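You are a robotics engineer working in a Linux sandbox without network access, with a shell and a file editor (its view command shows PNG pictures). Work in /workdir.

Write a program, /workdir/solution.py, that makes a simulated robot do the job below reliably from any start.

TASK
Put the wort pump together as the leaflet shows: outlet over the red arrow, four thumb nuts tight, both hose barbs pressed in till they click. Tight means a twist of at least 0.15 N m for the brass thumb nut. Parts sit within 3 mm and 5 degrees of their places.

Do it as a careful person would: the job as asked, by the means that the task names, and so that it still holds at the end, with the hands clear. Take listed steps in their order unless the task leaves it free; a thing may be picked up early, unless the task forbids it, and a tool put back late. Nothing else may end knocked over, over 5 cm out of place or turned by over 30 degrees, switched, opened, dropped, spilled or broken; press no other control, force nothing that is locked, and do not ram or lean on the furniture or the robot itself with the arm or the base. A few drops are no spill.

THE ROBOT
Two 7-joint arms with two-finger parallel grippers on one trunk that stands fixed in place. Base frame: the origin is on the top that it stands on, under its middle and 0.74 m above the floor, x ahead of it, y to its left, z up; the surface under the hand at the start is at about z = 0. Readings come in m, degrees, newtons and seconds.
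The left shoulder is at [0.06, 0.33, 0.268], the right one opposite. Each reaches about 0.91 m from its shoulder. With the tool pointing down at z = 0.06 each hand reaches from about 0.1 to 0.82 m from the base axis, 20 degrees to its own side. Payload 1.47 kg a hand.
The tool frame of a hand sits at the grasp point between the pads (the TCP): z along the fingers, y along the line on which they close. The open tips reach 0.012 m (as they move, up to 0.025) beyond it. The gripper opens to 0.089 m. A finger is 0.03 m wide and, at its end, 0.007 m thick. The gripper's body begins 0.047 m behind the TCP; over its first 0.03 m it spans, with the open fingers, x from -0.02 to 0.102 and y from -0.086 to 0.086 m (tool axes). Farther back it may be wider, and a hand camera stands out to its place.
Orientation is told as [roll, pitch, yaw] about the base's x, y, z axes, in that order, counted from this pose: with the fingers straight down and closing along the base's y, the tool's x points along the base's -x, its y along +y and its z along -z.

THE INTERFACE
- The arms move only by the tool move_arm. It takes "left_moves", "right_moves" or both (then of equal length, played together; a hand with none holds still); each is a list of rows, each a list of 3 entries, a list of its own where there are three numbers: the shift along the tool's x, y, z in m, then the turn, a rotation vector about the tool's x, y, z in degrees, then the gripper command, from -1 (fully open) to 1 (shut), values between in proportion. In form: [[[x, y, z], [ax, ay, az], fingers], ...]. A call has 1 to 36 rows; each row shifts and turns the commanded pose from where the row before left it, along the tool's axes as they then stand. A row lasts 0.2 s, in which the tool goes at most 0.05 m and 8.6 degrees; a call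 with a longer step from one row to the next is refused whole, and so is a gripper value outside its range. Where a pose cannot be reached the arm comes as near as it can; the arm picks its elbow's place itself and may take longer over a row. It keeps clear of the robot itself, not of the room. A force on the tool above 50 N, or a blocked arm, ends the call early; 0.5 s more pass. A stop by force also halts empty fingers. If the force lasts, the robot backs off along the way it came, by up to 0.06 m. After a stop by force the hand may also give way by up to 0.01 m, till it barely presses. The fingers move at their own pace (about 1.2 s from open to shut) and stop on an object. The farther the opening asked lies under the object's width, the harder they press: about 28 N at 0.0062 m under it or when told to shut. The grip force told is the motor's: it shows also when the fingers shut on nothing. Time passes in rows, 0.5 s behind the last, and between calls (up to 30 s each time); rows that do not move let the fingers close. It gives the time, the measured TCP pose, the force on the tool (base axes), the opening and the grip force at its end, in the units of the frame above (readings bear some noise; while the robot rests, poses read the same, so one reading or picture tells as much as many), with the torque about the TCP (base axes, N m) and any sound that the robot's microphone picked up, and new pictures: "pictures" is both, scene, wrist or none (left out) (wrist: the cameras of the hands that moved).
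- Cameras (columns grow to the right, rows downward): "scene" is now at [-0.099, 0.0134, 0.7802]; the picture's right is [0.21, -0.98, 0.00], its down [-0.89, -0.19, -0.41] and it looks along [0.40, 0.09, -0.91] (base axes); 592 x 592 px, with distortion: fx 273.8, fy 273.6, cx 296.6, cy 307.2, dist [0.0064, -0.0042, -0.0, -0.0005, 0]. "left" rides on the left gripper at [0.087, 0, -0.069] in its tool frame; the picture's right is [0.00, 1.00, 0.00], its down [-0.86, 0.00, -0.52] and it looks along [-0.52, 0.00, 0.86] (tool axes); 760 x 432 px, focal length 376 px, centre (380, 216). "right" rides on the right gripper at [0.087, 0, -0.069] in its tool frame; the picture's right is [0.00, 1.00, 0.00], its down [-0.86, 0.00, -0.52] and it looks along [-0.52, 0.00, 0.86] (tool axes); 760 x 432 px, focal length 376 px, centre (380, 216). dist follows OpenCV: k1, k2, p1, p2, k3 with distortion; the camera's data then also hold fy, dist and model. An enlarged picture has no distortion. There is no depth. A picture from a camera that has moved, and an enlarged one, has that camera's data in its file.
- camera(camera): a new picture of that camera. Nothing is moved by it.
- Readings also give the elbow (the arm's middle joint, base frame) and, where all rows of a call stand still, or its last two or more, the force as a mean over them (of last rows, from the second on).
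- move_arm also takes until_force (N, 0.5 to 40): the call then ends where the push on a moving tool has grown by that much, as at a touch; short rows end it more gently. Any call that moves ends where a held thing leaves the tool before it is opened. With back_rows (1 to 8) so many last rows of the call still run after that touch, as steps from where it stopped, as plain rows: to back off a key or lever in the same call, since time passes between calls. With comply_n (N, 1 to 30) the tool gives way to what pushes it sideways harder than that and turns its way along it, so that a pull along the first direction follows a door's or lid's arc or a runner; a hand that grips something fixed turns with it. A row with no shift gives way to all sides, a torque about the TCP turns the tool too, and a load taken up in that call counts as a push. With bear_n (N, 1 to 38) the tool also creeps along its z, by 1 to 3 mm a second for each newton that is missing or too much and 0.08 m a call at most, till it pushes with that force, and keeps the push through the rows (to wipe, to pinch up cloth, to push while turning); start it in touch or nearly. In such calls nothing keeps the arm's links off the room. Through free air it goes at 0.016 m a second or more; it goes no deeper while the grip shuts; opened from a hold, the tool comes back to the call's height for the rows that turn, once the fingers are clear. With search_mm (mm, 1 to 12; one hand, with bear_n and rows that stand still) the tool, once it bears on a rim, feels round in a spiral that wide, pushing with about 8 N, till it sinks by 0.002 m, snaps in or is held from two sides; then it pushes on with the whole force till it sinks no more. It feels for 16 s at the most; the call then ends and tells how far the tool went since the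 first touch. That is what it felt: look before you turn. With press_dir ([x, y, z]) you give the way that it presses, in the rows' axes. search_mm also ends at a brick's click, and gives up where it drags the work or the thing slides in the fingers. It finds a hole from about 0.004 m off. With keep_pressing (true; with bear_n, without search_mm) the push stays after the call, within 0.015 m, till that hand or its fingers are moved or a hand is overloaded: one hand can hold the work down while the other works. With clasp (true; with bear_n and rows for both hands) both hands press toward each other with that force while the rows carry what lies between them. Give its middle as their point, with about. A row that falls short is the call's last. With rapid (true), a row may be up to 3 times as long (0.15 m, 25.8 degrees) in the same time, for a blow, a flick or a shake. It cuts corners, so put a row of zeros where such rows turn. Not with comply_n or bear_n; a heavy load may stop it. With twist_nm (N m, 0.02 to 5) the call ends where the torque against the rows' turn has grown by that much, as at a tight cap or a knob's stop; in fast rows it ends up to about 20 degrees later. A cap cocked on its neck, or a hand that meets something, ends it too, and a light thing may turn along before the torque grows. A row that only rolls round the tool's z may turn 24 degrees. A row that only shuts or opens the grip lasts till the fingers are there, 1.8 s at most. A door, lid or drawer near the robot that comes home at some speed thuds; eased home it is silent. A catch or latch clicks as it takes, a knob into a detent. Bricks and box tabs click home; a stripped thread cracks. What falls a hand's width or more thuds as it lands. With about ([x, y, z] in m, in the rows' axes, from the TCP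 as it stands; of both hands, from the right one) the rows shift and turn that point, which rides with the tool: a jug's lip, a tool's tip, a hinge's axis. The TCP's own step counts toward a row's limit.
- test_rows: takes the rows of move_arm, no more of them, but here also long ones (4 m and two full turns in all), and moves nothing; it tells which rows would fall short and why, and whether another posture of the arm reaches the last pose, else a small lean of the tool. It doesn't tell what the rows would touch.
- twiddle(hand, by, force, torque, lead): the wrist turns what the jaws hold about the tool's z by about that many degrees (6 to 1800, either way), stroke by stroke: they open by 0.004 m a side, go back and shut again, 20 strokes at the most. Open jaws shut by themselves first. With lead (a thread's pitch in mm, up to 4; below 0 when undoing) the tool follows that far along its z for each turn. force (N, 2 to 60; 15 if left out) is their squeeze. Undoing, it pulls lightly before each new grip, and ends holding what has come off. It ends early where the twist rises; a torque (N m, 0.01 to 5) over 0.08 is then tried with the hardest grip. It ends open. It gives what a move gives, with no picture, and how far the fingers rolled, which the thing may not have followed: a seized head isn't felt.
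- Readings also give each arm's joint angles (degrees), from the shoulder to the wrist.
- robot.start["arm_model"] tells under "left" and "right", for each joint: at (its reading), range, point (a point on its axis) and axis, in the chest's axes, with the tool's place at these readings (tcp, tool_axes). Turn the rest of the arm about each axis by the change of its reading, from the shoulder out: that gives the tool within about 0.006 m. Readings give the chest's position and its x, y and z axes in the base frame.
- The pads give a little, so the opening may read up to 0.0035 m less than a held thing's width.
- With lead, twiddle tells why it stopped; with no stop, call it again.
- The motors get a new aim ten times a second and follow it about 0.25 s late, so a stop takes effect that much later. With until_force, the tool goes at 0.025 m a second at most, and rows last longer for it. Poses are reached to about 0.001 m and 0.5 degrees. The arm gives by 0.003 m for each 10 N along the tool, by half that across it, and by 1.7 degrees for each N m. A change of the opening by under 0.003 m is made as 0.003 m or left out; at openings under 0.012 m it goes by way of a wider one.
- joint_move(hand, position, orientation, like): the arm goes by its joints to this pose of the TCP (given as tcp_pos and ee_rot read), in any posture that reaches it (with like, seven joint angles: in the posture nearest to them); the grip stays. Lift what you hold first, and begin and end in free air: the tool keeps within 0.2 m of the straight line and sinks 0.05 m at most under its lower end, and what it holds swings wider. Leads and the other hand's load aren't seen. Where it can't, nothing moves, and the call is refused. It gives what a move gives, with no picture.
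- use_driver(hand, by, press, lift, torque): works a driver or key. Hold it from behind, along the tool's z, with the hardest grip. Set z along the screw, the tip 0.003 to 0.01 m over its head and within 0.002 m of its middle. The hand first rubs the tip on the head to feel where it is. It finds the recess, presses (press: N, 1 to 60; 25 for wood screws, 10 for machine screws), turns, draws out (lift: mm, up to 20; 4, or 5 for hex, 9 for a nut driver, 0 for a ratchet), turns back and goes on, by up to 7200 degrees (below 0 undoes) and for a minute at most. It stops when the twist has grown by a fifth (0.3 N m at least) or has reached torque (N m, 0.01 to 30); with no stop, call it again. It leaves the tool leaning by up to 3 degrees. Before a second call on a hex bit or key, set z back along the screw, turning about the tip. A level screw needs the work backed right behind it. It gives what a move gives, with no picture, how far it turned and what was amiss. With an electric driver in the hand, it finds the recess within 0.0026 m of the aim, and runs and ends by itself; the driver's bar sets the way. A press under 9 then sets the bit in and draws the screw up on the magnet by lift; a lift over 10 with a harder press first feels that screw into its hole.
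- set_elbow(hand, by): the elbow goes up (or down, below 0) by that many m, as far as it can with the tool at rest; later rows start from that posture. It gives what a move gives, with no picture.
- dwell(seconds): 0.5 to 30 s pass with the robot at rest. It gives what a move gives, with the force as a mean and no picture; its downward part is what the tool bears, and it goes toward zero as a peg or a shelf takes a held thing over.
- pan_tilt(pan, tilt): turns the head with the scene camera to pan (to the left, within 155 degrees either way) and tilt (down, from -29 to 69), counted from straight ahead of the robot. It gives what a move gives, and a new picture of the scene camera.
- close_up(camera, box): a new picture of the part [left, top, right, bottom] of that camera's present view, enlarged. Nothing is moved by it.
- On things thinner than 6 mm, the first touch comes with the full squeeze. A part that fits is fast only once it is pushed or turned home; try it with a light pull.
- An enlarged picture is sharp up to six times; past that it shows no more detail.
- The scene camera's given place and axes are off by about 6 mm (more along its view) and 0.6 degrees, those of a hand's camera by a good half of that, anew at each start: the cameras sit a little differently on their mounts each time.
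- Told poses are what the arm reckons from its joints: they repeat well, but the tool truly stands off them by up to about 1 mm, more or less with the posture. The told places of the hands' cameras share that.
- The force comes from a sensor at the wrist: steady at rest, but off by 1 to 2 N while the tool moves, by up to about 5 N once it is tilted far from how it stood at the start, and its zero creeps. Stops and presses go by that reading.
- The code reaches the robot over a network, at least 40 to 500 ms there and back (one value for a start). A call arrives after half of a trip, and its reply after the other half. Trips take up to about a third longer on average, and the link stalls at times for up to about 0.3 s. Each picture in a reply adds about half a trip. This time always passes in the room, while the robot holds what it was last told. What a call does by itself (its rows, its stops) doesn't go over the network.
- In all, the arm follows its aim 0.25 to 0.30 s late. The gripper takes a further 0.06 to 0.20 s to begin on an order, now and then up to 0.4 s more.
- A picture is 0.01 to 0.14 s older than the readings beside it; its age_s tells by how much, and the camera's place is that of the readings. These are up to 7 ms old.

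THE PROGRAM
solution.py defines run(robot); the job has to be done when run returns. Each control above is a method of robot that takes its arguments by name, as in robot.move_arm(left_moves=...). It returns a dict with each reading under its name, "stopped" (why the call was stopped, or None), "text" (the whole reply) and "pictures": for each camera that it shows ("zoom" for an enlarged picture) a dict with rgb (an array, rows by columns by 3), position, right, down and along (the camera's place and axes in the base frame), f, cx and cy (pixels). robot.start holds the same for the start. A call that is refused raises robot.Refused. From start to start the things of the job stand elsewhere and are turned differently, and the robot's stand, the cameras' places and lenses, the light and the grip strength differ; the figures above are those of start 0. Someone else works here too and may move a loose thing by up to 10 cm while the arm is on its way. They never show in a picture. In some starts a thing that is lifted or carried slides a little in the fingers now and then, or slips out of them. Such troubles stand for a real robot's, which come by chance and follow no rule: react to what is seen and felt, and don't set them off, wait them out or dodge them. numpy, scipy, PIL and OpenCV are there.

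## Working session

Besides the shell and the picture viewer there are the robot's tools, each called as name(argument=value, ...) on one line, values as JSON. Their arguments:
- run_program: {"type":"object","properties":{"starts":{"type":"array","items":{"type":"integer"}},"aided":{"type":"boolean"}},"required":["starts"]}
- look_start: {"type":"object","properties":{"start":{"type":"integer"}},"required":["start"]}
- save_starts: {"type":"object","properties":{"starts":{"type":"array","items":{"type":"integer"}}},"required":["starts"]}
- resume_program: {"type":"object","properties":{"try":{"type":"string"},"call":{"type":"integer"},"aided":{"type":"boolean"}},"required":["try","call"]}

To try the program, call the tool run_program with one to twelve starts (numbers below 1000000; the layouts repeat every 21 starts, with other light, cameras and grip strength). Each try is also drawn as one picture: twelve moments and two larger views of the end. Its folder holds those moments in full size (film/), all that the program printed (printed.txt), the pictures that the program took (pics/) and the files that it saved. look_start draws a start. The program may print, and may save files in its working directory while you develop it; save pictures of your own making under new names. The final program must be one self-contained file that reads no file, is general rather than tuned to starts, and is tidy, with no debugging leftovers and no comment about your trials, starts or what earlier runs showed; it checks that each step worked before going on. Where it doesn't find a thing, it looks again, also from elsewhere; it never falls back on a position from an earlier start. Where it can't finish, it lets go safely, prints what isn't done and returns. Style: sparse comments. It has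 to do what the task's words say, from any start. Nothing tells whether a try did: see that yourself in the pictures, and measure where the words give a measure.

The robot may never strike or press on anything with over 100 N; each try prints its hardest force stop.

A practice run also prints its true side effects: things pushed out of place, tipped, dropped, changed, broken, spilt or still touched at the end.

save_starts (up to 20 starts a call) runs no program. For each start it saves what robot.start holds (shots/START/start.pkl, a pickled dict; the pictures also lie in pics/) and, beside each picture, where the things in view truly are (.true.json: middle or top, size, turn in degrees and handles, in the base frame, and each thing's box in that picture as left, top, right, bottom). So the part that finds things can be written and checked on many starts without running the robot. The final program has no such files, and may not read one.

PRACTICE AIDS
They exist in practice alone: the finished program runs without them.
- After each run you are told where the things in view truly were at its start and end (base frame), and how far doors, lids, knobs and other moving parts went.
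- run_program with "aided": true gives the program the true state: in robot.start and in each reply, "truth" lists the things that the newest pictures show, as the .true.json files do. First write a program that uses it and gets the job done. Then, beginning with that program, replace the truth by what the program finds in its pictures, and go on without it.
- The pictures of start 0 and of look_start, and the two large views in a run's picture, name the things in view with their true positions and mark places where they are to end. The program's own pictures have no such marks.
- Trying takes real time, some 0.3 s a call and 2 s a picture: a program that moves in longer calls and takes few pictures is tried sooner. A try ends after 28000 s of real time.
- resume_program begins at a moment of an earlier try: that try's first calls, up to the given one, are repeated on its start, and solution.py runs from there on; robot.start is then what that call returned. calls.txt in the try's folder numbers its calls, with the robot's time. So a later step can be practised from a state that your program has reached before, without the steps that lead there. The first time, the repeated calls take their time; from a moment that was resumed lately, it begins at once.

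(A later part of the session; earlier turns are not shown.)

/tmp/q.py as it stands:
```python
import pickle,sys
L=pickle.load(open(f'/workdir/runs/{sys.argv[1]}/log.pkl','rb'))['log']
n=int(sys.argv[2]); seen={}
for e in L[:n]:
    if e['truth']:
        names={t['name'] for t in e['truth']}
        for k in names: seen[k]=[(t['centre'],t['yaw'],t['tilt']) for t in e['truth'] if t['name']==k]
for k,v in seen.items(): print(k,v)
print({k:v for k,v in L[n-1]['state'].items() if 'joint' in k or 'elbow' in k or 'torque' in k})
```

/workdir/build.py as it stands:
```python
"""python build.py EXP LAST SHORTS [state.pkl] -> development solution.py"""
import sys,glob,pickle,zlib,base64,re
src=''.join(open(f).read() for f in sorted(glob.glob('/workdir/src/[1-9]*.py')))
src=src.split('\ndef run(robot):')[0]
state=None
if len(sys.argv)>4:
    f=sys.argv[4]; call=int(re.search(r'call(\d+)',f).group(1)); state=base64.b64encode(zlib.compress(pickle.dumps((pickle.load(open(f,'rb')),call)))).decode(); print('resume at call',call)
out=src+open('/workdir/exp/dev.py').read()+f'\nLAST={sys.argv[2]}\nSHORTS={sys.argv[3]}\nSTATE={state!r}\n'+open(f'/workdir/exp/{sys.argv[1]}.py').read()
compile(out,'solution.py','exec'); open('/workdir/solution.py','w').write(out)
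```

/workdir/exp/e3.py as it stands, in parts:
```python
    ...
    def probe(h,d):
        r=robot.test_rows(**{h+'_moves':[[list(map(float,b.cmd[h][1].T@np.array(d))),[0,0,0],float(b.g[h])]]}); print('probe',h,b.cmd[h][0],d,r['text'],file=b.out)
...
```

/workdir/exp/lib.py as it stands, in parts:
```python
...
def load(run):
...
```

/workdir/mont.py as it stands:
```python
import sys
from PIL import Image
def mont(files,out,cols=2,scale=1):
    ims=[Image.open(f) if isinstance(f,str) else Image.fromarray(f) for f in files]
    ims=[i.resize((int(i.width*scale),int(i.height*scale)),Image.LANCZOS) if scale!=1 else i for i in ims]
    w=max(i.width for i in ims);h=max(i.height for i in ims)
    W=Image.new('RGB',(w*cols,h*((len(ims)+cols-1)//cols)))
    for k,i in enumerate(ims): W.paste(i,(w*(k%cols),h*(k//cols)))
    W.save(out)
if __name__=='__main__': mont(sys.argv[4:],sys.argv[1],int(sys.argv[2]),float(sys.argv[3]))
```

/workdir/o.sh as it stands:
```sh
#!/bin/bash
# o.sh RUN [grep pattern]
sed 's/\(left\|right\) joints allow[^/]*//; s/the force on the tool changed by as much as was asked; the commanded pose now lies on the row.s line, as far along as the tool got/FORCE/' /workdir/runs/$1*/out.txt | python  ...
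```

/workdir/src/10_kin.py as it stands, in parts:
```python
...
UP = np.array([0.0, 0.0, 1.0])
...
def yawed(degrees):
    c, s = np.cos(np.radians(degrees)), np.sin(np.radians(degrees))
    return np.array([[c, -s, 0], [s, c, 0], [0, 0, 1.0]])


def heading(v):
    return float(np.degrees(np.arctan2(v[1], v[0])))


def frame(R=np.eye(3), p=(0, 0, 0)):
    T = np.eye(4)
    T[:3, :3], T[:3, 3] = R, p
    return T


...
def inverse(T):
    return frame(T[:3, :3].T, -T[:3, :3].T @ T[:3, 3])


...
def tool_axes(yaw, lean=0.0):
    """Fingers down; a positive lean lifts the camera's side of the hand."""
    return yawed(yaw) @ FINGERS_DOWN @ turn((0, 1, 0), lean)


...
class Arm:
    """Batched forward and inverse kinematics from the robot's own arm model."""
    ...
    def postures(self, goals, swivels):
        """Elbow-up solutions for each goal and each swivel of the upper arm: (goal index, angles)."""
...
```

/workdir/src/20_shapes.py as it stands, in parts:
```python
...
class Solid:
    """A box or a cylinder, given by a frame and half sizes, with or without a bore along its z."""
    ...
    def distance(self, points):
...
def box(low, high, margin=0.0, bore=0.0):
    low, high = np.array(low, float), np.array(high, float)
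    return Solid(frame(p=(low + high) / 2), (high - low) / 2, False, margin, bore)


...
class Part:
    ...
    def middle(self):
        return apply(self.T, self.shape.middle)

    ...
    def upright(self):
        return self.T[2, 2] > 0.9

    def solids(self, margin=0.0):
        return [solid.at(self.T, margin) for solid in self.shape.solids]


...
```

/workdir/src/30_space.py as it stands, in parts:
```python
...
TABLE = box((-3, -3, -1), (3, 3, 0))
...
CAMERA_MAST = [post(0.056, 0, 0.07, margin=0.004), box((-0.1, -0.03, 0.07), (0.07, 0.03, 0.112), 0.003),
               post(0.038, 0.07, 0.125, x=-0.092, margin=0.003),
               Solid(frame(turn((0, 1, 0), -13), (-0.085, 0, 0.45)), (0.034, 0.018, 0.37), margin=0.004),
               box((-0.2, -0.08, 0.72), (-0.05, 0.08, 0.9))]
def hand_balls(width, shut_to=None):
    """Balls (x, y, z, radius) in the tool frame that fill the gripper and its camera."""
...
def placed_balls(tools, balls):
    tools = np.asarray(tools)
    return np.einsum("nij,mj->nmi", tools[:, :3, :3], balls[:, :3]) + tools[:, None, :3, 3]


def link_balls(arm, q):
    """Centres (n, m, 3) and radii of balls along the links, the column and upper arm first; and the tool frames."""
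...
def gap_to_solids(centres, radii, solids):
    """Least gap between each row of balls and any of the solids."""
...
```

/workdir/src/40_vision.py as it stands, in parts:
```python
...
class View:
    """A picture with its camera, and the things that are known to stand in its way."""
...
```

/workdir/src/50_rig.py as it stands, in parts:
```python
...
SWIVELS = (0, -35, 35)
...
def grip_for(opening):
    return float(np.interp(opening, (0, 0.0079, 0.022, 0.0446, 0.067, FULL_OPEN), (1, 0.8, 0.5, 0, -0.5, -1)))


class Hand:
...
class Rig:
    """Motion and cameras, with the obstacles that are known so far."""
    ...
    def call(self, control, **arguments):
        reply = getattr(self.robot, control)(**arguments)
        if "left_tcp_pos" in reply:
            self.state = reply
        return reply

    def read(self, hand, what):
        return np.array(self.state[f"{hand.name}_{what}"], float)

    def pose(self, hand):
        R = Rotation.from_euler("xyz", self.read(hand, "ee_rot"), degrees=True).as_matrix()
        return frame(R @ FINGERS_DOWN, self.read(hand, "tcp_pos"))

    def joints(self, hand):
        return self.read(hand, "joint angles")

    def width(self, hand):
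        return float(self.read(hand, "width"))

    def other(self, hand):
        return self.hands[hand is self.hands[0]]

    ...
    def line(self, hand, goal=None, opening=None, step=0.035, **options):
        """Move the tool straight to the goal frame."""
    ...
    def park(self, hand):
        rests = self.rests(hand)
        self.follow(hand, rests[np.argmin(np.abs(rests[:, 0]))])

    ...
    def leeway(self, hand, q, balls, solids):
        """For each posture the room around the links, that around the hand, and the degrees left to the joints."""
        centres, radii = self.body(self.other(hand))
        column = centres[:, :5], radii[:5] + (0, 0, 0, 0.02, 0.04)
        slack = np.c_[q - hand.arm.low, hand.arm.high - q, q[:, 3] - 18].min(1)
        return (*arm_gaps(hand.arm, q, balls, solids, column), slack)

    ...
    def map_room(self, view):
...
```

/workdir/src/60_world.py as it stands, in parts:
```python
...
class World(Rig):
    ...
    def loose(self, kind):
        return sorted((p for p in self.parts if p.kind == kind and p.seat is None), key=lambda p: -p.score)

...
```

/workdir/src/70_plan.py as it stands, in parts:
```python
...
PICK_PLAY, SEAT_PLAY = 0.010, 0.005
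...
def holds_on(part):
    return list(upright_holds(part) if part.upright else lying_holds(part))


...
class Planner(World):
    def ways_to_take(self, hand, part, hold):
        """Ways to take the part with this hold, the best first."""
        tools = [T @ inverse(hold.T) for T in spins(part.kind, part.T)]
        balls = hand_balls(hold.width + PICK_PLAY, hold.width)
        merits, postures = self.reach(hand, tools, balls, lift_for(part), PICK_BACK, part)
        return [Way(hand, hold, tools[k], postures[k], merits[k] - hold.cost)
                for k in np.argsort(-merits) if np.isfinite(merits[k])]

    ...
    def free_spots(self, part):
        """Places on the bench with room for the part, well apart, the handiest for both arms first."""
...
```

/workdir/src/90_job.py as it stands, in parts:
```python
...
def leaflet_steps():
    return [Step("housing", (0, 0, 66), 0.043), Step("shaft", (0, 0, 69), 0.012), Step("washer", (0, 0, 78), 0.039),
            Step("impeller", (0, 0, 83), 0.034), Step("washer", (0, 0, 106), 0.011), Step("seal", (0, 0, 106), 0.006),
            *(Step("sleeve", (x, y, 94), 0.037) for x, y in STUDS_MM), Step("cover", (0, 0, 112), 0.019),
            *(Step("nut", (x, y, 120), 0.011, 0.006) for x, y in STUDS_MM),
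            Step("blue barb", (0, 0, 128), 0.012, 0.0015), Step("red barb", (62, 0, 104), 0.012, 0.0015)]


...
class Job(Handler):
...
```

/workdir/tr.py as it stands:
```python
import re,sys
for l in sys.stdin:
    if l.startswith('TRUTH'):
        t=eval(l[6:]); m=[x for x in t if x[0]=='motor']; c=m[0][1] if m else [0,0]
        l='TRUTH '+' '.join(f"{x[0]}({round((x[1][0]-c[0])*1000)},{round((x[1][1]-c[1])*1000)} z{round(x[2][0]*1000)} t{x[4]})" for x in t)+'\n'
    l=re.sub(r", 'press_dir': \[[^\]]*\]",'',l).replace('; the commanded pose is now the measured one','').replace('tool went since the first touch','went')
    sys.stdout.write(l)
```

View /tmp/m.png

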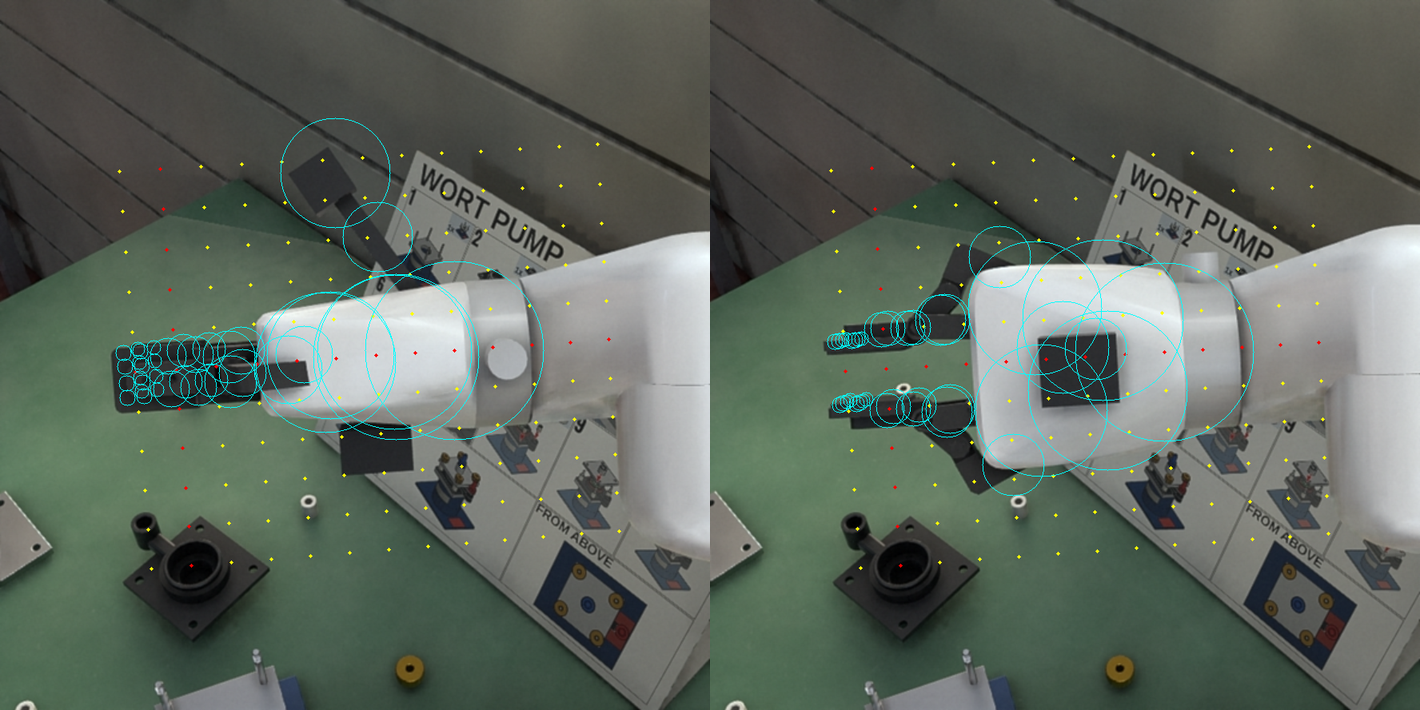

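```bash
cd /workdir; f(){ ./o.sh 024_start$1 '.' ${2:-190} | grep -v -E 'close_up|camera' | sed 's/ r[0-9]* \[/ [/; s/stopped in row \([0-9]*\) ([a-z]* hand)/row\1/'; }; grep -A32 -m1 'unsupported operand' runs/024_start112/out.txt | grep -E 'File|^    [a-z]' | tail -6 | cut -c1-170; echo; f 110 | sed -n '/step 10/,/step 11/p' | grep -E 'in hand|pump|lowered|SETB|confirm|TRUTH' | cut -c1-170; echo;  f 113 | grep -B4 -m1 'should: None'; grep -m1 -A3 -B3 'should: None' runs/024_start113/out.txt | grep -o -E 'fell short.*|short.*|reach.*' | head -3;  f 114 | sed -n '1,/step 1/p' | grep -E 'pump|measure|in hand|TRUTH|confirm|SETB'
```

```text
  File "solution.py", line 1470, in direct_plan
    for hold in sorted(holds_on(part), key=lambda hold: hold.cost):
  File "solution.py", line 1421, in holds_on
    return list(upright_holds(part) if part.upright else lying_holds(part))
  File "solution.py", line 1406, in lying_holds
    rest = frame(ON_SIDE, radius * UP)

in hand cover 0.92 0.92 shift [-0.3  0.1  0. ] [-0.2  0.1 -0. ] turn [-0.   0.   0.1] [0.  0.  0.1]
pump 0.45 0.71 [-1.5 -0.   0.6] 0.24
lowered cover [ 0.3 -0.4  5.5] drop 0.0 True
lowered cover [-1.3  0.7  4.8] drop 0.0 True
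lowered cover [-2.1  1.6  4.7] drop 0.0 True
lowered cover [-2.2  1.9  4.6] drop 0.0 True
lowered cover [-1.4  3.2  4.4] drop 0.0 True
SETBACK the cover does not go down to its seat 
in hand cover 0.77 0.91 shift [ 0.  -0.2 -0.8] [-0.1 -0.1 -0.4] turn [ 0.  -0.  -0.2] [-0.3 -1.2 -0.3]
pump 0.44 0.71 [ 0.1 -0.2  0.4] 0.16
lowered cover [ 0.4 -1.   4.9] drop 0.0 True
lowered cover [-1.4  0.7  5. ] drop 0.0 True
lowered cover [-1.8  1.1  4.9] drop 0.0 True
lowered cover [-1.6  1.8  4.5] drop 0.0 True
lowered cover [-2.1  1.8  4.1] drop 0.0 True
SETBACK the cover does not go down to its seat 
in hand cover 0.9 0.9 shift [-0.  -0.2  0.2] [ 0.  -0.1  0.1] turn [ 0. -0. -0.] [ 0.  -0.1 -0. ]
pump 0.44 0.69 [ 0.1 -0.2  0.2] 0.28
lowered cover [-0.1 -0.2  0.2] drop 0.0 False
pump 0.68 0.83 [ 0.2 -0.  -0.3] 0.09
confirm cover [0.83, 0.8, 0.65, 0.46, 0.39, 0.39, 0.32, 0.29, 0.19, 0.14, 0.16, 0.14]
TRUTH motor(0,0 z0 t0) housing(10,11 z66 t0) impeller(1,-1 z83 t0) washer(2,-1 z106 t0) seal(1,0 z106 t0) cover(0,-1 z112 t0) sleeve(49,5 z94 t0) sleeve(5,-48 z94 t0) sle

   473 move_ l t808.0 [0.1514, 0.2613, 0.075] [-0.1, 40.1, 14.9] F [0.1, -0.2, 0.2] w 0.0316 0.0  
   474 move_ l t809.3 [0.1494, 0.2605, 0.0726] [-0.1, 40.1, 15.0] F [0.0, -0.2, 0.3] w 0.0316 0.1 {'until_force': 7} left hand out of reach, approached as far as the arm can: row 2 (ro
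   475 move_ l t810.4 [0.1495, 0.2606, 0.0727] [-0.1, 40.1, 15.0] F [0.0, -0.2, 0.2] w 0.0316 0.1  left hand out of reach, approached as far as the arm can: row 1 (row 1: the arm would
   476 move_ l t811.8 [0.1637, 0.2647, 0.091] [-0.1, 40.1, 15.0] F [0.1, 0.2, -0.4] w 0.0316 0.0  
SETBACK the left hand did not get where it should: None 
reach, approached as far as the arm can: row 2 (row 2: the arm would meet the robot's body; short by 0.004 m and 0.0 degrees) / left joints allow a turn about the tool's z of: [0.0, 0.0]
reach, approached as far as the arm can: row 1 (row 1: the arm would meet the robot's body; short by 0.007 m and 0.0 degrees) / left joints allow a turn about the tool's z of: [0.0, 0.0]
pump 0.66 0.84 [10.9 -0.7  5.2] 0.26
pump 0.54 0.61 [9.9 1.9 2.3] 0.19
pump 0.46 0.58 [ 5.7 -3.7 -0.7] 0.3
pump 0.46 0.76 [10.1 -4.8  5.3] 0.28
measure housing 0.63 0.76 [ 0.467  -0.1182 -0.    ] 74.2
SETBACK the housing lies otherwise than it seemed 
measure housing 0.63 0.76 [ 0.4669 -0.1179  0.    ] 74.1
in hand housing 0.67 0.71 shift [-0.4 -0.2  0.2] [-0.2 -0.1  0.1] turn [-0.  -0.   0.1] [-0.   0.3 -0. ]
pump 0.31 0.7 [-0.1 -0.   0.7] 0.06
pump 0.56 0.72 [ 0.1 -0.5 -0.9] 0.27
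confirm housing [0.62, 0.62, 0.52, 0.36, 0.3, 0.23, 0.21, 0.17, 0.11, 0.1, 0.08, 0.05, 0.04, 0.03, 0.06, 0.07, 0.05, 0.05, 0.05, 0.03, 0.03, 0.02, 0.05, 0.04]
TRUTH motor(0,0 z0 t0) housing(-13,7 z66 t0)
```

```bash
cd /workdir; grep -m3 -o 'joints allow.*' runs/024_start113/out.txt | head -1; grep 'out of reach' runs/024_start*/out.txt | sed 's/:.* t[0-9.]* r[0-9]* / /; s/ F .*(row [0-9]*:/ /; s/\/.*//' | cut -c6-150 | head -14; ls runs/024_start114/ov | head -9 | tr '\n' ' '; python mont.py /tmp/m.png 3 0.6 $(ls runs/024_start114/ov/*.jpg | head -4)  $(ls runs/024_start114/ov/*confirm.jpg | head -1) $(ls runs/024_start110/ov/*.jpg | grep -A1 -E "$(./o.sh 024_start110 '.' 30 | grep -B1 'in hand cover' | sed -n 4p | awk '{print $1}')_load" | tail -1)
```

```text
joints allow a turn about the tool's z of: [50.0, -300.0]










013_pump.jpg 015_pump.jpg 017_pump.jpg 019_pump.jpg 023_measure.jpg 027_measure.jpg 036_load.jpg 037_pump.jpg 043_confirm.jpg 
```

View /tmp/m.png

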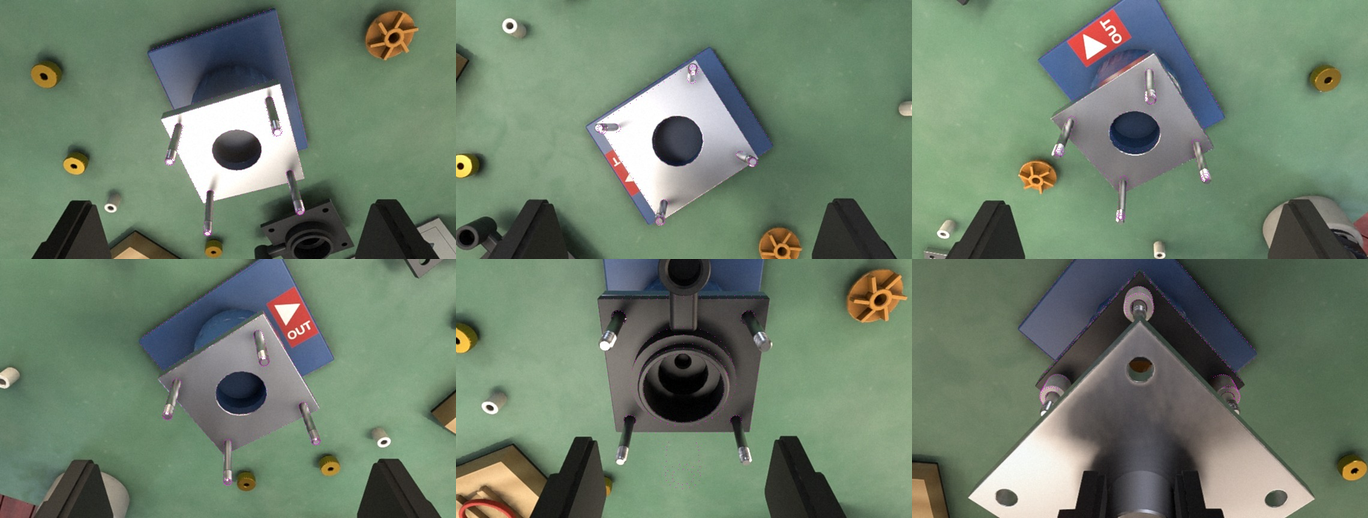

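```bash
cd /workdir; python /tmp/q.py 024_start114 23 | grep -E 'housing \[|motor'; python mont.py /tmp/m.png 2 0.8 runs/024_start114/ov/{023_measure,036_load}.jpg;  grep 'out of reach' runs/024_start*/out.txt | grep -o 'row [0-9]*: [^;]*' | sed 's/row [0-9]*: //' | sort | uniq -c; python /tmp/q.py 024_start113 474 | tail -1; python /tmp/q.py 024_start116 2000 2>/dev/null| grep barb
```

```text
pump housing [([0.463, -0.133, 0.025], -106.0, 0)]
pump motor [([0.281, -0.061, 0.065], -27.0, 0)]
     10 the arm would meet the robot's body
{'left_wrist_torque': [-0.02, -0.01, 0.0], 'left_joint angles': [9.1, -22.0, -1.0, 170.2, 15.4, 70.1, -167.0], 'left_elbow': [-0.0001, 0.34, 0.5589], 'right_wrist_torque': [0.06, 0.07, 0.02], 'right_joint angles': [57.5, 1.3, -7.2, 116.5, 0.3, 62.4, 164.0], 'right_elbow': [0.097, -0.2841, 0.5601], "left joints allow a turn about the tool's z of": [0.0, 0.0]}
blue hose barb [([0.206, -0.222, 0.011], -124.0, 90)]
red hose barb [([0.232, -0.257, 0.011], 17.0, 90)]
```

View /tmp/m.png

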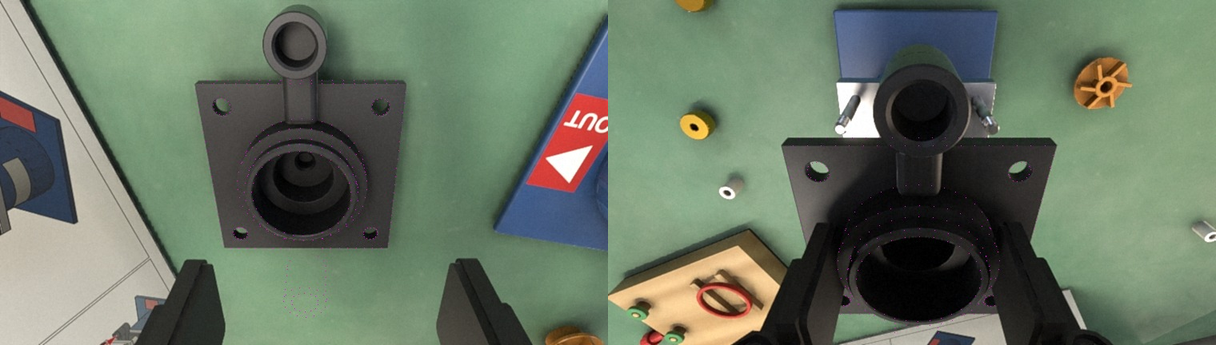

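```bash
cd /workdir
cat > exp/off.py <<'E'
exec(open('/workdir/exp/lib.py').read())
def dbg(*a): pass
def keep(*a): pass
SHORT=False
def world(run,step,call=None):
    """Job restored from a snapshot, with the readings of a call"""
    f=glob.glob(f'/workdir/runs/{run}/state_{step:02d}_*.pkl')[0]; d=pickle.load(open(f,'rb'))
    L=pickle.load(open(f'/workdir/runs/{run}/log.pkl','rb')); n=call or int(f.split('call')[1][:-4])
    st=d.pop('start'); g=Job.__new__(Job); g.robot=None; g.state=L['log'][n-1]['state']; g.hands=[]
    for hd in d.pop('hands'):
        h=Hand.__new__(Hand); h.__dict__.update(hd); h.arm=Arm(st['arm_model'][h.name],np.array(st['chest position'])); h.load=h.hold=None; g.hands.append(h)
    g.parts=[]
    for e in d.pop('parts'):
        p=Part(e['kind'],e['T']); p.score,p.seat=e['score'],e['seat']; g.parts.append(p)
    g.motor,g.board=[next(p for p in g.parts if p.kind==k) for k in('motor','board')]
    g.room=[]
    for e in d.pop('room'): s=Solid.__new__(Solid); s.__dict__.update(e); g.room.append(s)
    g.steps=leaflet_steps(); d.pop('step'); g.__dict__.update(d); return g,L['log']
E
cat > /tmp/a.py <<'E'
exec(open('/workdir/exp/off.py').read())
g,L=world('024_start113',14)
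for i,e in enumerate(L):
    if 'meet the robot' in e['text'] and 'until_force' in e['kw']:
        g.state=e['state']; h=g.hands['right_moves' in e['kw']]; o=g.other(h); q=g.joints(h)[None]
        links,radii,tools=link_balls(h.arm,q); B=hand_balls(g.width(h)); hand=placed_balls(tools,B)[0]
        C=np.vstack([links[0,4:],hand]); R=np.r_[radii[4:],B[:,3]]
        for who in (h,o):
            c,r,_=link_balls(who.arm,g.joints(who)[None]); n=7 if who is h else 20
            D=np.linalg.norm(C[:,None]-c[0,:n],axis=2)-R[:,None]-r[:n]
            if who is h: D[:12]=1
            a,b=np.unravel_index(D.argmin(),D.shape); print(i+1,h.name,'vs',who.name,round(D.min(),4),a,b,B[a-16] if a>=16 else '',q.round() if who is h else '')
        print('   tcp',tools[0,:3,3].round(3),'z',tools[0,:3,2].round(2),'y',tools[0,:3,1].round(2))
g,L=world('024_start116',15)
for p in g.parts:
    if p.seat is None: print(p.kind,p.middle.round(3),round(heading(p.T[:3,2])),round(p.score,2))
p=g.loose('blue barb')[0]
for h in g.hands: print(h.name,[(round(x.lean),len(g.ways_to_take(h,p,x))) for x in holds_on(p) if g.ways_to_take(h,p,x)])
print(len(g.free_spots(p)), (~g.unseen).sum())
E
python /tmp/a.py; ./o.sh 024_start110 '.' 150 | grep -B3 'no longer' | grep -E 'camera|SETB' | tr '\n' ' ';  ./o.sh 024_start113 '^pump|SETB|resurvey' 150 | head -8
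```

```text
474 left vs left 0.0201 17 5 [ 0.093  0.    -0.086  0.028] [[   9.  -22.   -1.  170.   15.   70. -167.]]
474 left vs right 0.2011 13 19  
   tcp [0.149 0.261 0.073] z [-0.62 -0.17 -0.77] y [-0.26  0.97 -0.  ]
482 left vs left 0.0197 17 5 [ 0.093  0.    -0.086  0.028] [[   9.  -22.   -1.  170.   15.   70. -167.]]
482 left vs right 0.2014 13 19  
   tcp [0.149 0.26  0.073] z [-0.62 -0.17 -0.76] y [-0.26  0.97 -0.  ]
493 right vs right 0.272 14 6  [[  72.   25.    7.  118. -124.    6.  125.]]
493 right vs left 0.0195 17 3 [ 0.093  0.    -0.086  0.028] 
   tcp [0.12  0.236 0.064] z [ 0.17  0.62 -0.77] y [ 0.97 -0.26  0.  ]
504 right vs right 0.4122 13 6  [[  61.   56.    5.   73.   44.   84. -133.]]
504 right vs left 0.028 25 1 [0.011      0.0193     0.02101339 0.004     ] 
   tcp [0.146 0.254 0.055] z [-0.82  0.   -0.57] y [0. 1. 0.]
513 right vs right 0.3703 12 6  [[  43.   52.   36.   84.   10.   66. -115.]]
513 right vs left 0.0212 17 3 [ 0.093  0.    -0.086  0.028] 
   tcp [0.145 0.254 0.068] z [-0.64 -0.   -0.77] y [-0.  1. -0.]
board [ 0.15  -0.141  0.014] 0 0.89
red barb [ 0.231 -0.257  0.011] 18 0.7
blue barb [ 0.205 -0.222  0.011] 145 0.73
left []
right []
12 1181
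   56 camera {'camera': 'right'}  SETBACK the shaft is no longer there     200 camera {'camera': 'left'}  SETBACK the sleeve is no longer there     374 camera {'camera': 'left'}  SETBACK the nut is no longer there     388 camera {'camera': 'left'}  SETBACK the nut is no longer there     434 camera {'camera': 'left'}  SETBACK the nut is no longer there  pump 0.64 0.79 [-3.4 -2.7 -3.7] 0.07
pump 0.56 0.42 [-12.   -7.   -2.2] 0.43
pump 0.51 0.79 [ -8.9 -11.6  -3.3] 0.31
pump 0.53 0.78 [ -0.7 -10.2  -3. ] 0.18
pump 0.0 0.75 [0.2 0.3 0.2] 0.06
SETBACK the pump is not where it was 
resurvey 0.72 [0.005 0.007 0.001] 0.4
pump 0.2 0.79 [0.1 0.5 0.2] 0.12
```

```bash
cd /workdir; cat > /tmp/a.py <<'E'
exec(open('/workdir/exp/off.py').read())
L=load('024_start110')['log']; ims=[pic(L[n-1])['rgb'] for n in (56,200,374)]
L=load('024_start116')['log']; ims.append(pic([e for e in L if e['control']=='camera'][-1])['rgb'])
mont(ims,'/tmp/m.png',2,0.75)
for s in range(20):
    T=json.load(open(glob.glob(f'/workdir/shots/{s}/pics/*scene.true.json')[0])); T=T if isinstance(T,list) else T['things']
    o=[]
    for t in T:
        c=np.array(t.get('middle') or t.get('centre'))
        d=min(np.hypot(c[0]-0.06,abs(c[1])-0.33),np.hypot(c[0],c[1])+0.005)
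        if d<0.135: o.append((t['name'].split()[-1],round(float(d),3)))
    if o: print(s,o)
E
python /tmp/a.py
```

```text
0 [('washer', 0.11), ('nut', 0.13), ('nut', 0.115)]
1 [('washer', 0.107), ('nut', 0.117)]
4 [('nut', 0.124), ('barb', 0.119)]
6 [('washer', 0.122), ('nut', 0.108), ('nut', 0.12)]
7 [('washer', 0.118), ('nut', 0.099), ('nut', 0.126)]
8 [('nut', 0.1)]
10 [('impeller', 0.125), ('sleeve', 0.123), ('nut', 0.093)]
11 [('shaft', 0.134), ('nut', 0.127), ('nut', 0.13), ('nut', 0.118)]
12 [('nut', 0.104)]
13 [('washer', 0.127)]
19 [('nut', 0.119)]
```

View /tmp/m.png

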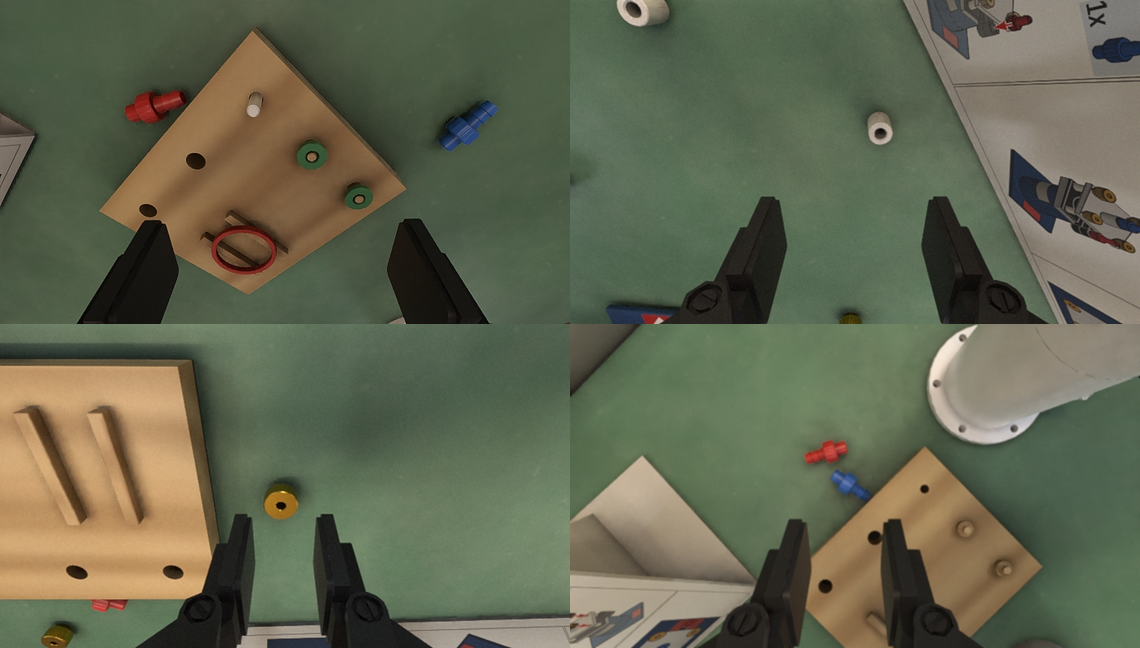

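```bash
cd /workdir; cat > /tmp/a.py <<'E'
exec(open('/workdir/exp/off.py').read())
L=load('024_start110')['log']
for n,k in ((56,'ceramic shaft'),(200,'stud sleeve'),(374,'brass thumb nut')): print([t['centre'] for t in L[n-1]['truth'] if t['name']==k])
g,L=world('024_start116',15)
p=g.loose('blue barb')[0]; h=g.hands[0]
print('board',g.board.T[:3,3].round(3),heading(g.board.T[:3,0]),'leaflet',g.leaflet[:3,3].round(3),heading(g.leaflet[:3,0]))
for x in holds_on(p):
    if abs(x.lean-90)>1: continue
    T=p.T@inverse(x.T); B=hand_balls(x.width+PICK_PLAY,x.width); S=g.solids(p)+[TABLE]
    gaps=[gap_to_solids(placed_balls(T[None],B),B[:,3],[s])[0] for s in S]; k=int(np.argmin(gaps))
    i,q=h.arm.postures(np.array([T]),SWIVELS)
    print(round(x.cost,2),round(gaps[k],4),k,len(S),[np.round(v,3).tolist() for v in g.leeway(h,q,B,S)] if len(i) else None)
E
python /tmp/a.py; ./o.sh 024_start110 '^\[|resurvey|^pump' 700 | head -7 | cut -c1-520
```

```text
[[0.465, -0.44, 0.028]]
[[0.436, 0.163, 0.009], [0.448, 0.245, 0.009], [0.181, -0.04, 0.103], [0.509, 0.045, 0.009]]
[[0.285, 0.126, 0.008], [0.414, -0.221, 0.008], [0.18, -0.04, 0.133], [0.577, -0.442, 0.008]]
board [ 0.15  -0.141  0.   ] 43.80290550665106 leaflet [0.475 0.02  0.   ] -48.0
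0.44 -0.0151 20 87 [[0.033, 0.029, 0.033], [-0.015, -0.015, -0.015], [75.85, 68.488, 77.265]]
0.56 -0.0191 20 87 [[0.032, 0.03, 0.032], [-0.019, -0.019, -0.019], [75.036, 68.024, 76.443]]
0.74 -0.0083 20 87 [[0.037, 0.025, 0.037], [-0.008, -0.008, -0.008], [77.929, 69.651, 76.606]]
0.46 -0.0151 20 87 [[0.033, 0.029, 0.033], [-0.015, -0.015, -0.015], [35.947, 16.06, 55.832]]
0.58 -0.0191 20 87 [[0.032, 0.03, 0.032], [-0.019, -0.019, -0.019], [36.214, 16.312, 56.114]]
0.76 -0.0083 20 87 [[0.037, 0.025, 0.037], [-0.008, -0.008, -0.008], [35.292, 15.466, 55.117]]
0.8 -0.02 20 87 [[0.035, 0.026, 0.035], [-0.02, -0.02, -0.02], [44.446, 64.445, 24.448]]
0.8 -0.0194 20 87 [[0.086, 0.039, 0.086], [-0.019, -0.019, -0.019], [62.091, 70.175, 35.374]]
0.8 -0.0194 20 87 [[-0.026, -0.026, -0.026], [-0.019, -0.019, -0.019], [33.208, 50.828, 18.238]]
0.8 -0.0196 20 87 [[-0.07, -0.074, -0.07], [-0.02, -0.02, -0.02], [28.753, 43.935, 16.691]]
0.8 -0.019 20 87 None
0.8 -0.02 20 87 [[0.035, 0.026, 0.035], [-0.02, -0.02, -0.02], [77.073, 69.168, 76.884]]
0.8 -0.0194 20 87 [[-0.014, -0.014, -0.014], [-0.019, -0.019, -0.019], [75.037, 68.748, 71.724]]
0.8 -0.0194 20 87 [[0.091, 0.041, 0.094], [-0.019, -0.019, -0.019], [67.676, 70.553, 67.114]]
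0.8 -0.0196 20 87 [[0.068, 0.051, 0.068], [-0.02, -0.02, -0.02], [64.366, 60.97, 60.495]]
0.8 -0.019 20 87 [[0.049, 0.049, 0.049], [-0.019, -0.019, -0.019], [35.718, 37.237, 38.525]]
pump 0.45 0.37 [15.1 -2.5 -2.2] 0.8
pump 0.47 0.88 [13.6 -2.5 -4.5] 1.54
pump 0.46 0.37 [17.  -3.4 -0.2] 0.35
pump 0.43 0.83 [12.7 -1.8 -4.1] 1.52
[('motor', [0.185, -0.088, 0.065], 0.67), ('board', [0.385, -0.364, 0.014], 0.85), ('sleeve', [0.488, 0.039, 0.009], 0.92), ('sleeve', [0.328, 0.151, 0.009], 0.92), ('nut', [0.271, 0.122, 0.008], 0.92), ('sleeve', [0.419, 0.155, 0.009], 0.91), ('sleeve', [0.433, 0.236, 0.009], 0.81), ('cover', [0.444, 0.313, 0.014], 0.81), ('nut', [0.361, -0.135, 0.008], 0.92), ('nut', [0.39, -0.221, 0.008], 0.92), ('housing', [0.368, -0.012, 0.025], 0.65), ('seal', [0.355, -0.327, 0.039], 0.86), ('red barb', [0.488, -0.365, 0.011]
pump 0.23 0.88 [-0.1  0.4  0.5] 0.08
pump 0.55 0.75 [-0.2 -0.7 -0.8] 0.07
```

```bash
cd /workdir; cat > exp/e9.py <<'E'
import re
def run(robot):
    g=Rig(robot); h=g.hands[1]; o=g.hands[0]
    g.map_room(View(robot.start['pictures']['scene'])); g.room=g.room[:1]+[box((-1,-1,0),(1,1,0.15))]
    g.park(o); g.line(h,opening=0.032)
    out=[]
    pos=g.pose(h)
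    g.room=[]
    def rows(A,B):
        D=inverse(A)@B; return [D[:3,3].tolist(),Rotation.from_matrix(D[:3,:3]).as_rotvec(degrees=True).tolist(),grip_for(h.opening)]
    for name,axis,az in (('col',np.array([0.06,0.33,0]),-65),('mast',np.zeros(3),-60),('mast',np.zeros(3),10)):
        d=yawed(az)[:,0]
        for lean,rel in ((0,90),(0,180),(0,135),(-25,180),(-35,180),(25,0),(40,0),(55,0),(70,0),(70,30),(80,0),(55,60)):
          for z in ((0.022,) if lean not in(0,70) else (0.022,0.05)):
            for sgn in (1,-1):
                R=tool_axes(az+sgn*rel,lean); S=frame(R,axis+0.24*d+UP*z); E=frame(R,axis+0.05*d+UP*z)
                A=g.pose(h); M=frame(R,S[:3,3]+0.12*UP)
                t=g.call('test_rows',right_moves=[rows(A,M),rows(M,S),rows(S,E)])['text']
                m=re.findall(r'row (\d) \(([^)]*)\)',t)
                dbg('P',name,az,lean,sgn*rel,z,t[:230].replace('\n',' '))
                out.append((name,az,lean,sgn*rel,z,t))
                if rel in(0,180): break
    _pk.dump(out,open('probe.pkl','wb'))
E
python build.py e9 0 '[]'
```

```text
(no output)
```

run_program(starts=[0], aided=true)

```text
start 0: the program ran to its end; ended at 40 s after 74 calls; force stops 0; side effects: none; picture: runs/026_start0/film.png
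truly, at the start (base frame, m): pump motor middle [0.255, 0.157, 0.065], turned 21.0 degrees; pump housing middle [0.437, 0.231, 0.025], turned 52.0 degrees; thrust washer middle [0.12, -0.106, 0.039], turned -135.0 degrees; impeller middle [0.332, 0.41, 0.012], turned -127.0 degrees; thrust washer middle [0.081, -0.067, 0.039], turned -135.0 degrees; housing seal middle [0.177, -0.007, 0.039], turned -135.0 degrees; pump cover middle [0.47, 0.421, 0.014], turned -136.0 degrees; stud sleeve middle [0.513, 0.133, 0.009], turned -30.0 degrees; stud sleeve middle [0.312, 0.335, 0.009], turned 160.0 degrees; stud sleeve middle [0.21, 0.283, 0.009], turned 180.0 degrees; stud sleeve middle [0.654, 0.263, 0.009], turned -67.0 degrees; brass thumb nut middle [0.044, -0.171, 0.008], turned 159.0 degrees; brass thumb nut middle [0.347, 0.034, 0.008], turned 60.0 degrees; brass thumb nut middle [0.157, -0.244, 0.008], turned -118.0 degrees; brass thumb nut middle [-0.061, 0.092, 0.008], turned -137.0 degrees; blue hose barb middle [0.237, -0.164, 0.011], turned -10.0 degrees
truly, at the end (base frame, m): pump motor middle [0.255, 0.157, 0.065], turned 21.0 degrees; pump housing middle [0.437, 0.231, 0.025], turned 52.0 degrees; thrust washer middle [0.12, -0.106, 0.039], turned -135.0 degrees; impeller middle [0.332, 0.41, 0.012], turned -127.0 degrees; thrust washer middle [0.081, -0.067, 0.039], turned -135.0 degrees; housing seal middle [0.177, -0.007, 0.039], turned -135.0 degrees; pump cover middle [0.47, 0.421, 0.014], turned -136.0 degrees; stud sleeve middle [0.513, 0.133, 0.009], turned -30.0 degrees; stud sleeve middle [0.312, 0.335, 0.009], turned 160.0 degrees; stud sleeve middle [0.21, 0.283, 0.009], turned 180.0 degrees; stud sleeve middle [0.654, 0.263, 0.009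], turned -67.0 degrees; brass thumb nut middle [0.044, -0.171, 0.008], turned 159.0 degrees; brass thumb nut middle [0.347, 0.034, 0.008], turned 60.0 degrees; brass thumb nut middle [0.157, -0.244, 0.008], turned -118.0 degrees; brass thumb nut middle [-0.061, 0.092, 0.008], turned -137.0 degrees; blue hose barb middle [0.237, -0.164, 0.011], turned -10.0 degrees
```

```bash
cd /workdir; python - <<'E'
import pickle,re
P=pickle.load(open('runs/026_start0/probe.pkl','rb'))
print(P[0][5][:400]); 
for n,az,l,r,z,t in P:
    m=re.findall(r'row (\d) \(([^)]*)\)',t)
    print(n,az,l,r,z,'|',' '.join(f"{a}:{'B' if 'body' in b else 'o'}{re.findall(r'short by ([0-9.]+) m and ([0-9.]+)',b)}" for a,b in m).replace("[('",' ').replace("', '",'/').replace("')]",''),end=';  ')
E
```

```text
right hand would fall short: row 3 (row 3: the arm would meet the other arm; short by 0.111 m and 0.0 degrees; no clear posture reaches the last pose from here)
col -65 0 90 0.022 | 3:o 0.111/0.0;  col -65 0 -90 0.022 | 3:o 0.111/0.0;  col -65 0 90 0.05 | 3:o 0.113/0.0;  col -65 0 -90 0.05 | 3:o 0.111/0.0;  col -65 0 180 0.022 | ;  col -65 0 180 0.05 | ;  col -65 0 135 0.022 | 3:o 0.113/0.0;  col -65 0 -135 0.022 | ;  col -65 0 135 0.05 | 3:o 0.113/0.0;  col -65 0 -135 0.05 | ;  col -65 -25 180 0.022 | 3:o[];  col -65 -35 180 0.022 | 3:o[];  col -65 25 0 0.022 | 3:B 0.077/0.0;  col -65 40 0 0.022 | 3:B 0.046/0.0;  col -65 55 0 0.022 | 3:B 0.039/0.0;  col -65 70 0 0.022 | 3:B 0.045/0.0;  col -65 70 0 0.05 | 3:B 0.055/0.0;  col -65 70 30 0.022 | 3:B 0.052/0.0;  col -65 70 -30 0.022 | 3:o[];  col -65 70 30 0.05 | 3:B 0.061/0.0;  col -65 70 -30 0.05 | 3:o[];  col -65 80 0 0.022 | 3:B 0.053/0.0;  col -65 55 60 0.022 | 3:B 0.05/0.0;  col -65 55 -60 0.022 | 3:B 0.162/0.0;  mast -60 0 90 0.022 | ;  mast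 -60 0 -90 0.022 | ;  mast -60 0 90 0.05 | ;  mast -60 0 -90 0.05 | ;  mast -60 0 180 0.022 | ;  mast -60 0 180 0.05 | ;  mast -60 0 135 0.022 | ;  mast -60 0 -135 0.022 | ;  mast -60 0 135 0.05 | ;  mast -60 0 -135 0.05 | ;  mast -60 -25 180 0.022 | ;  mast -60 -35 180 0.022 | ;  mast -60 25 0 0.022 | ;  mast -60 40 0 0.022 | ;  mast -60 55 0 0.022 | ;  mast -60 70 0 0.022 | ;  mast -60 70 0 0.05 | ;  mast -60 70 30 0.022 | ;  mast -60 70 -30 0.022 | ;  mast -60 70 30 0.05 | ;  mast -60 70 -30 0.05 | ;  mast -60 80 0 0.022 | ;  mast -60 55 60 0.022 | 3:B 0.034/0.0;  mast -60 55 -60 0.022 | ;  mast 10 0 90 0.022 | 3:B 0.05/0.0;  mast 10 0 -90 0.022 | 3:B 0.051/0.0;  mast 10 0 90 0.05 | 3:B 0.048/0.0;  mast 10 0 -90 0.05 | 3:B 0.048/0.0;  mast 10 0 180 0.022 | 3:B 0.024/0.0;  mast 10 0 180 0.05 | 3:B 0.018/0.0;  mast 10 0 135 0.022 | ;  mast 10 0 -135 0.022 | 3:B 0.036/0.0;  mast 10 0 135 0.05 | ;  mast 10 0 -135 0.05 | 3:B 0.031/0.0;  mast 10 -25 180 0.022 | 3:B 0.015/0.0;  mast 10 -35 180 0.022 | 3:B 0.016/0.0;  mast 10 25 0 0.022 | 3:B 0.024/0.0;  mast 10 40 0 0.022 | 3:B 0.016/0.0;  mast 10 55 0 0.022 | 3:B 0.021/0.0;  mast 10 70 0 0.022 | 3:B 0.03/0.0;  mast 10 70 0 0.05 | 3:B 0.027/0.0;  mast 10 70 30 0.022 | 3:B 0.039/0.0;  mast 10 70 -30 0.022 | 3:B 0.039/0.0;  mast 10 70 30 0.05 | 3:B 0.036/0.0;  mast 10 70 -30 0.05 | 3:B 0.036/0.0;  mast 10 80 0 0.022 | 3:B 0.028/0.0;  mast 10 55 60 0.022 | 3:B 0.033/0.0;  mast 10 55 -60 0.022 | 3:B 0.033/0.0;  
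```

```bash
cd /workdir; cat > /tmp/a.py <<'E'
exec(open('/workdir/exp/off.py').read())
import re
g,L=world('024_start113',14); o=g.hands[0]
q=np.array([[0,-45,0,115,0,110,0.]]); c,r,_=link_balls(o.arm,q); c,r=c[0,:9],r[:9]
for n,az,l,rel,z,t in pickle.load(open('runs/026_start0/probe.pkl','rb')):
    m=re.findall(r'row 3: ([^;]*); short by ([0-9.]+) m and 0.0',t)
    if not m: continue
    axis=np.array([0.06,0.33,0])*(n=='col'); T=frame(tool_axes(az+rel,l),axis+(0.05+float(m[0][1]))*yawed(az)[:,0]+UP*z); s=f'{n} {l} {rel} {z}:'
    for B in (hand_balls(0.032),hand_balls(0.089)):
        P=placed_balls(T[None],B)[0]
        if n=='col': D=np.linalg.norm(P[:,None]-c[1:],axis=2)-B[:,3:]-r[1:]
        else: D=np.stack([x.distance(P)-B[:,3] for x in CAMERA_MAST],1)
        a,b=np.unravel_index(D.argmin(),D.shape); s+=f' {D.min()*1000:.0f}({a},{b})'
    if n=='col' or l in(0,40,70) and rel>=0 and z<0.03: print(s,end=' | ')
E
python /tmp/a.py
```

```text
col 0 90 0.022: 37(17,0) 18(17,0) | col 0 -90 0.022: 37(34,0) 18(34,0) | col 0 90 0.05: 22(0,4) 22(0,4) | col 0 -90 0.05: 20(0,4) 20(0,4) | col 0 135 0.022: 40(0,4) 40(0,4) | col 0 135 0.05: 22(0,4) 22(0,4) | col -25 180 0.022: 97(0,4) 97(0,4) | col -35 180 0.022: 68(3,0) 78(3,0) | col 25 0 0.022: -3(1,1) -3(1,1) | col 40 0 0.022: -1(1,1) -1(1,1) | col 55 0 0.022: 25(1,1) 25(1,1) | col 70 0 0.022: 27(9,0) 45(9,0) | col 70 0 0.05: 27(26,0) 48(9,0) | col 70 30 0.022: 25(9,0) 28(9,0) | col 70 30 0.05: 24(9,0) 28(9,0) | col 80 0 0.022: 33(9,0) 53(26,0) | col 55 60 0.022: 24(13,0) 9(9,0) | col 55 -60 0.022: 108(1,4) 108(1,4) | mast 0 90 0.022: -34(18,1) -34(18,1) | mast 0 180 0.022: -30(18,1) -30(18,1) | mast 40 0 0.022: -16(26,0) -3(1,3) | mast 70 0 0.022: -4(9,0) 20(9,0) | mast 70 30 0.022: -5(9,0) 2(9,0) | 
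```

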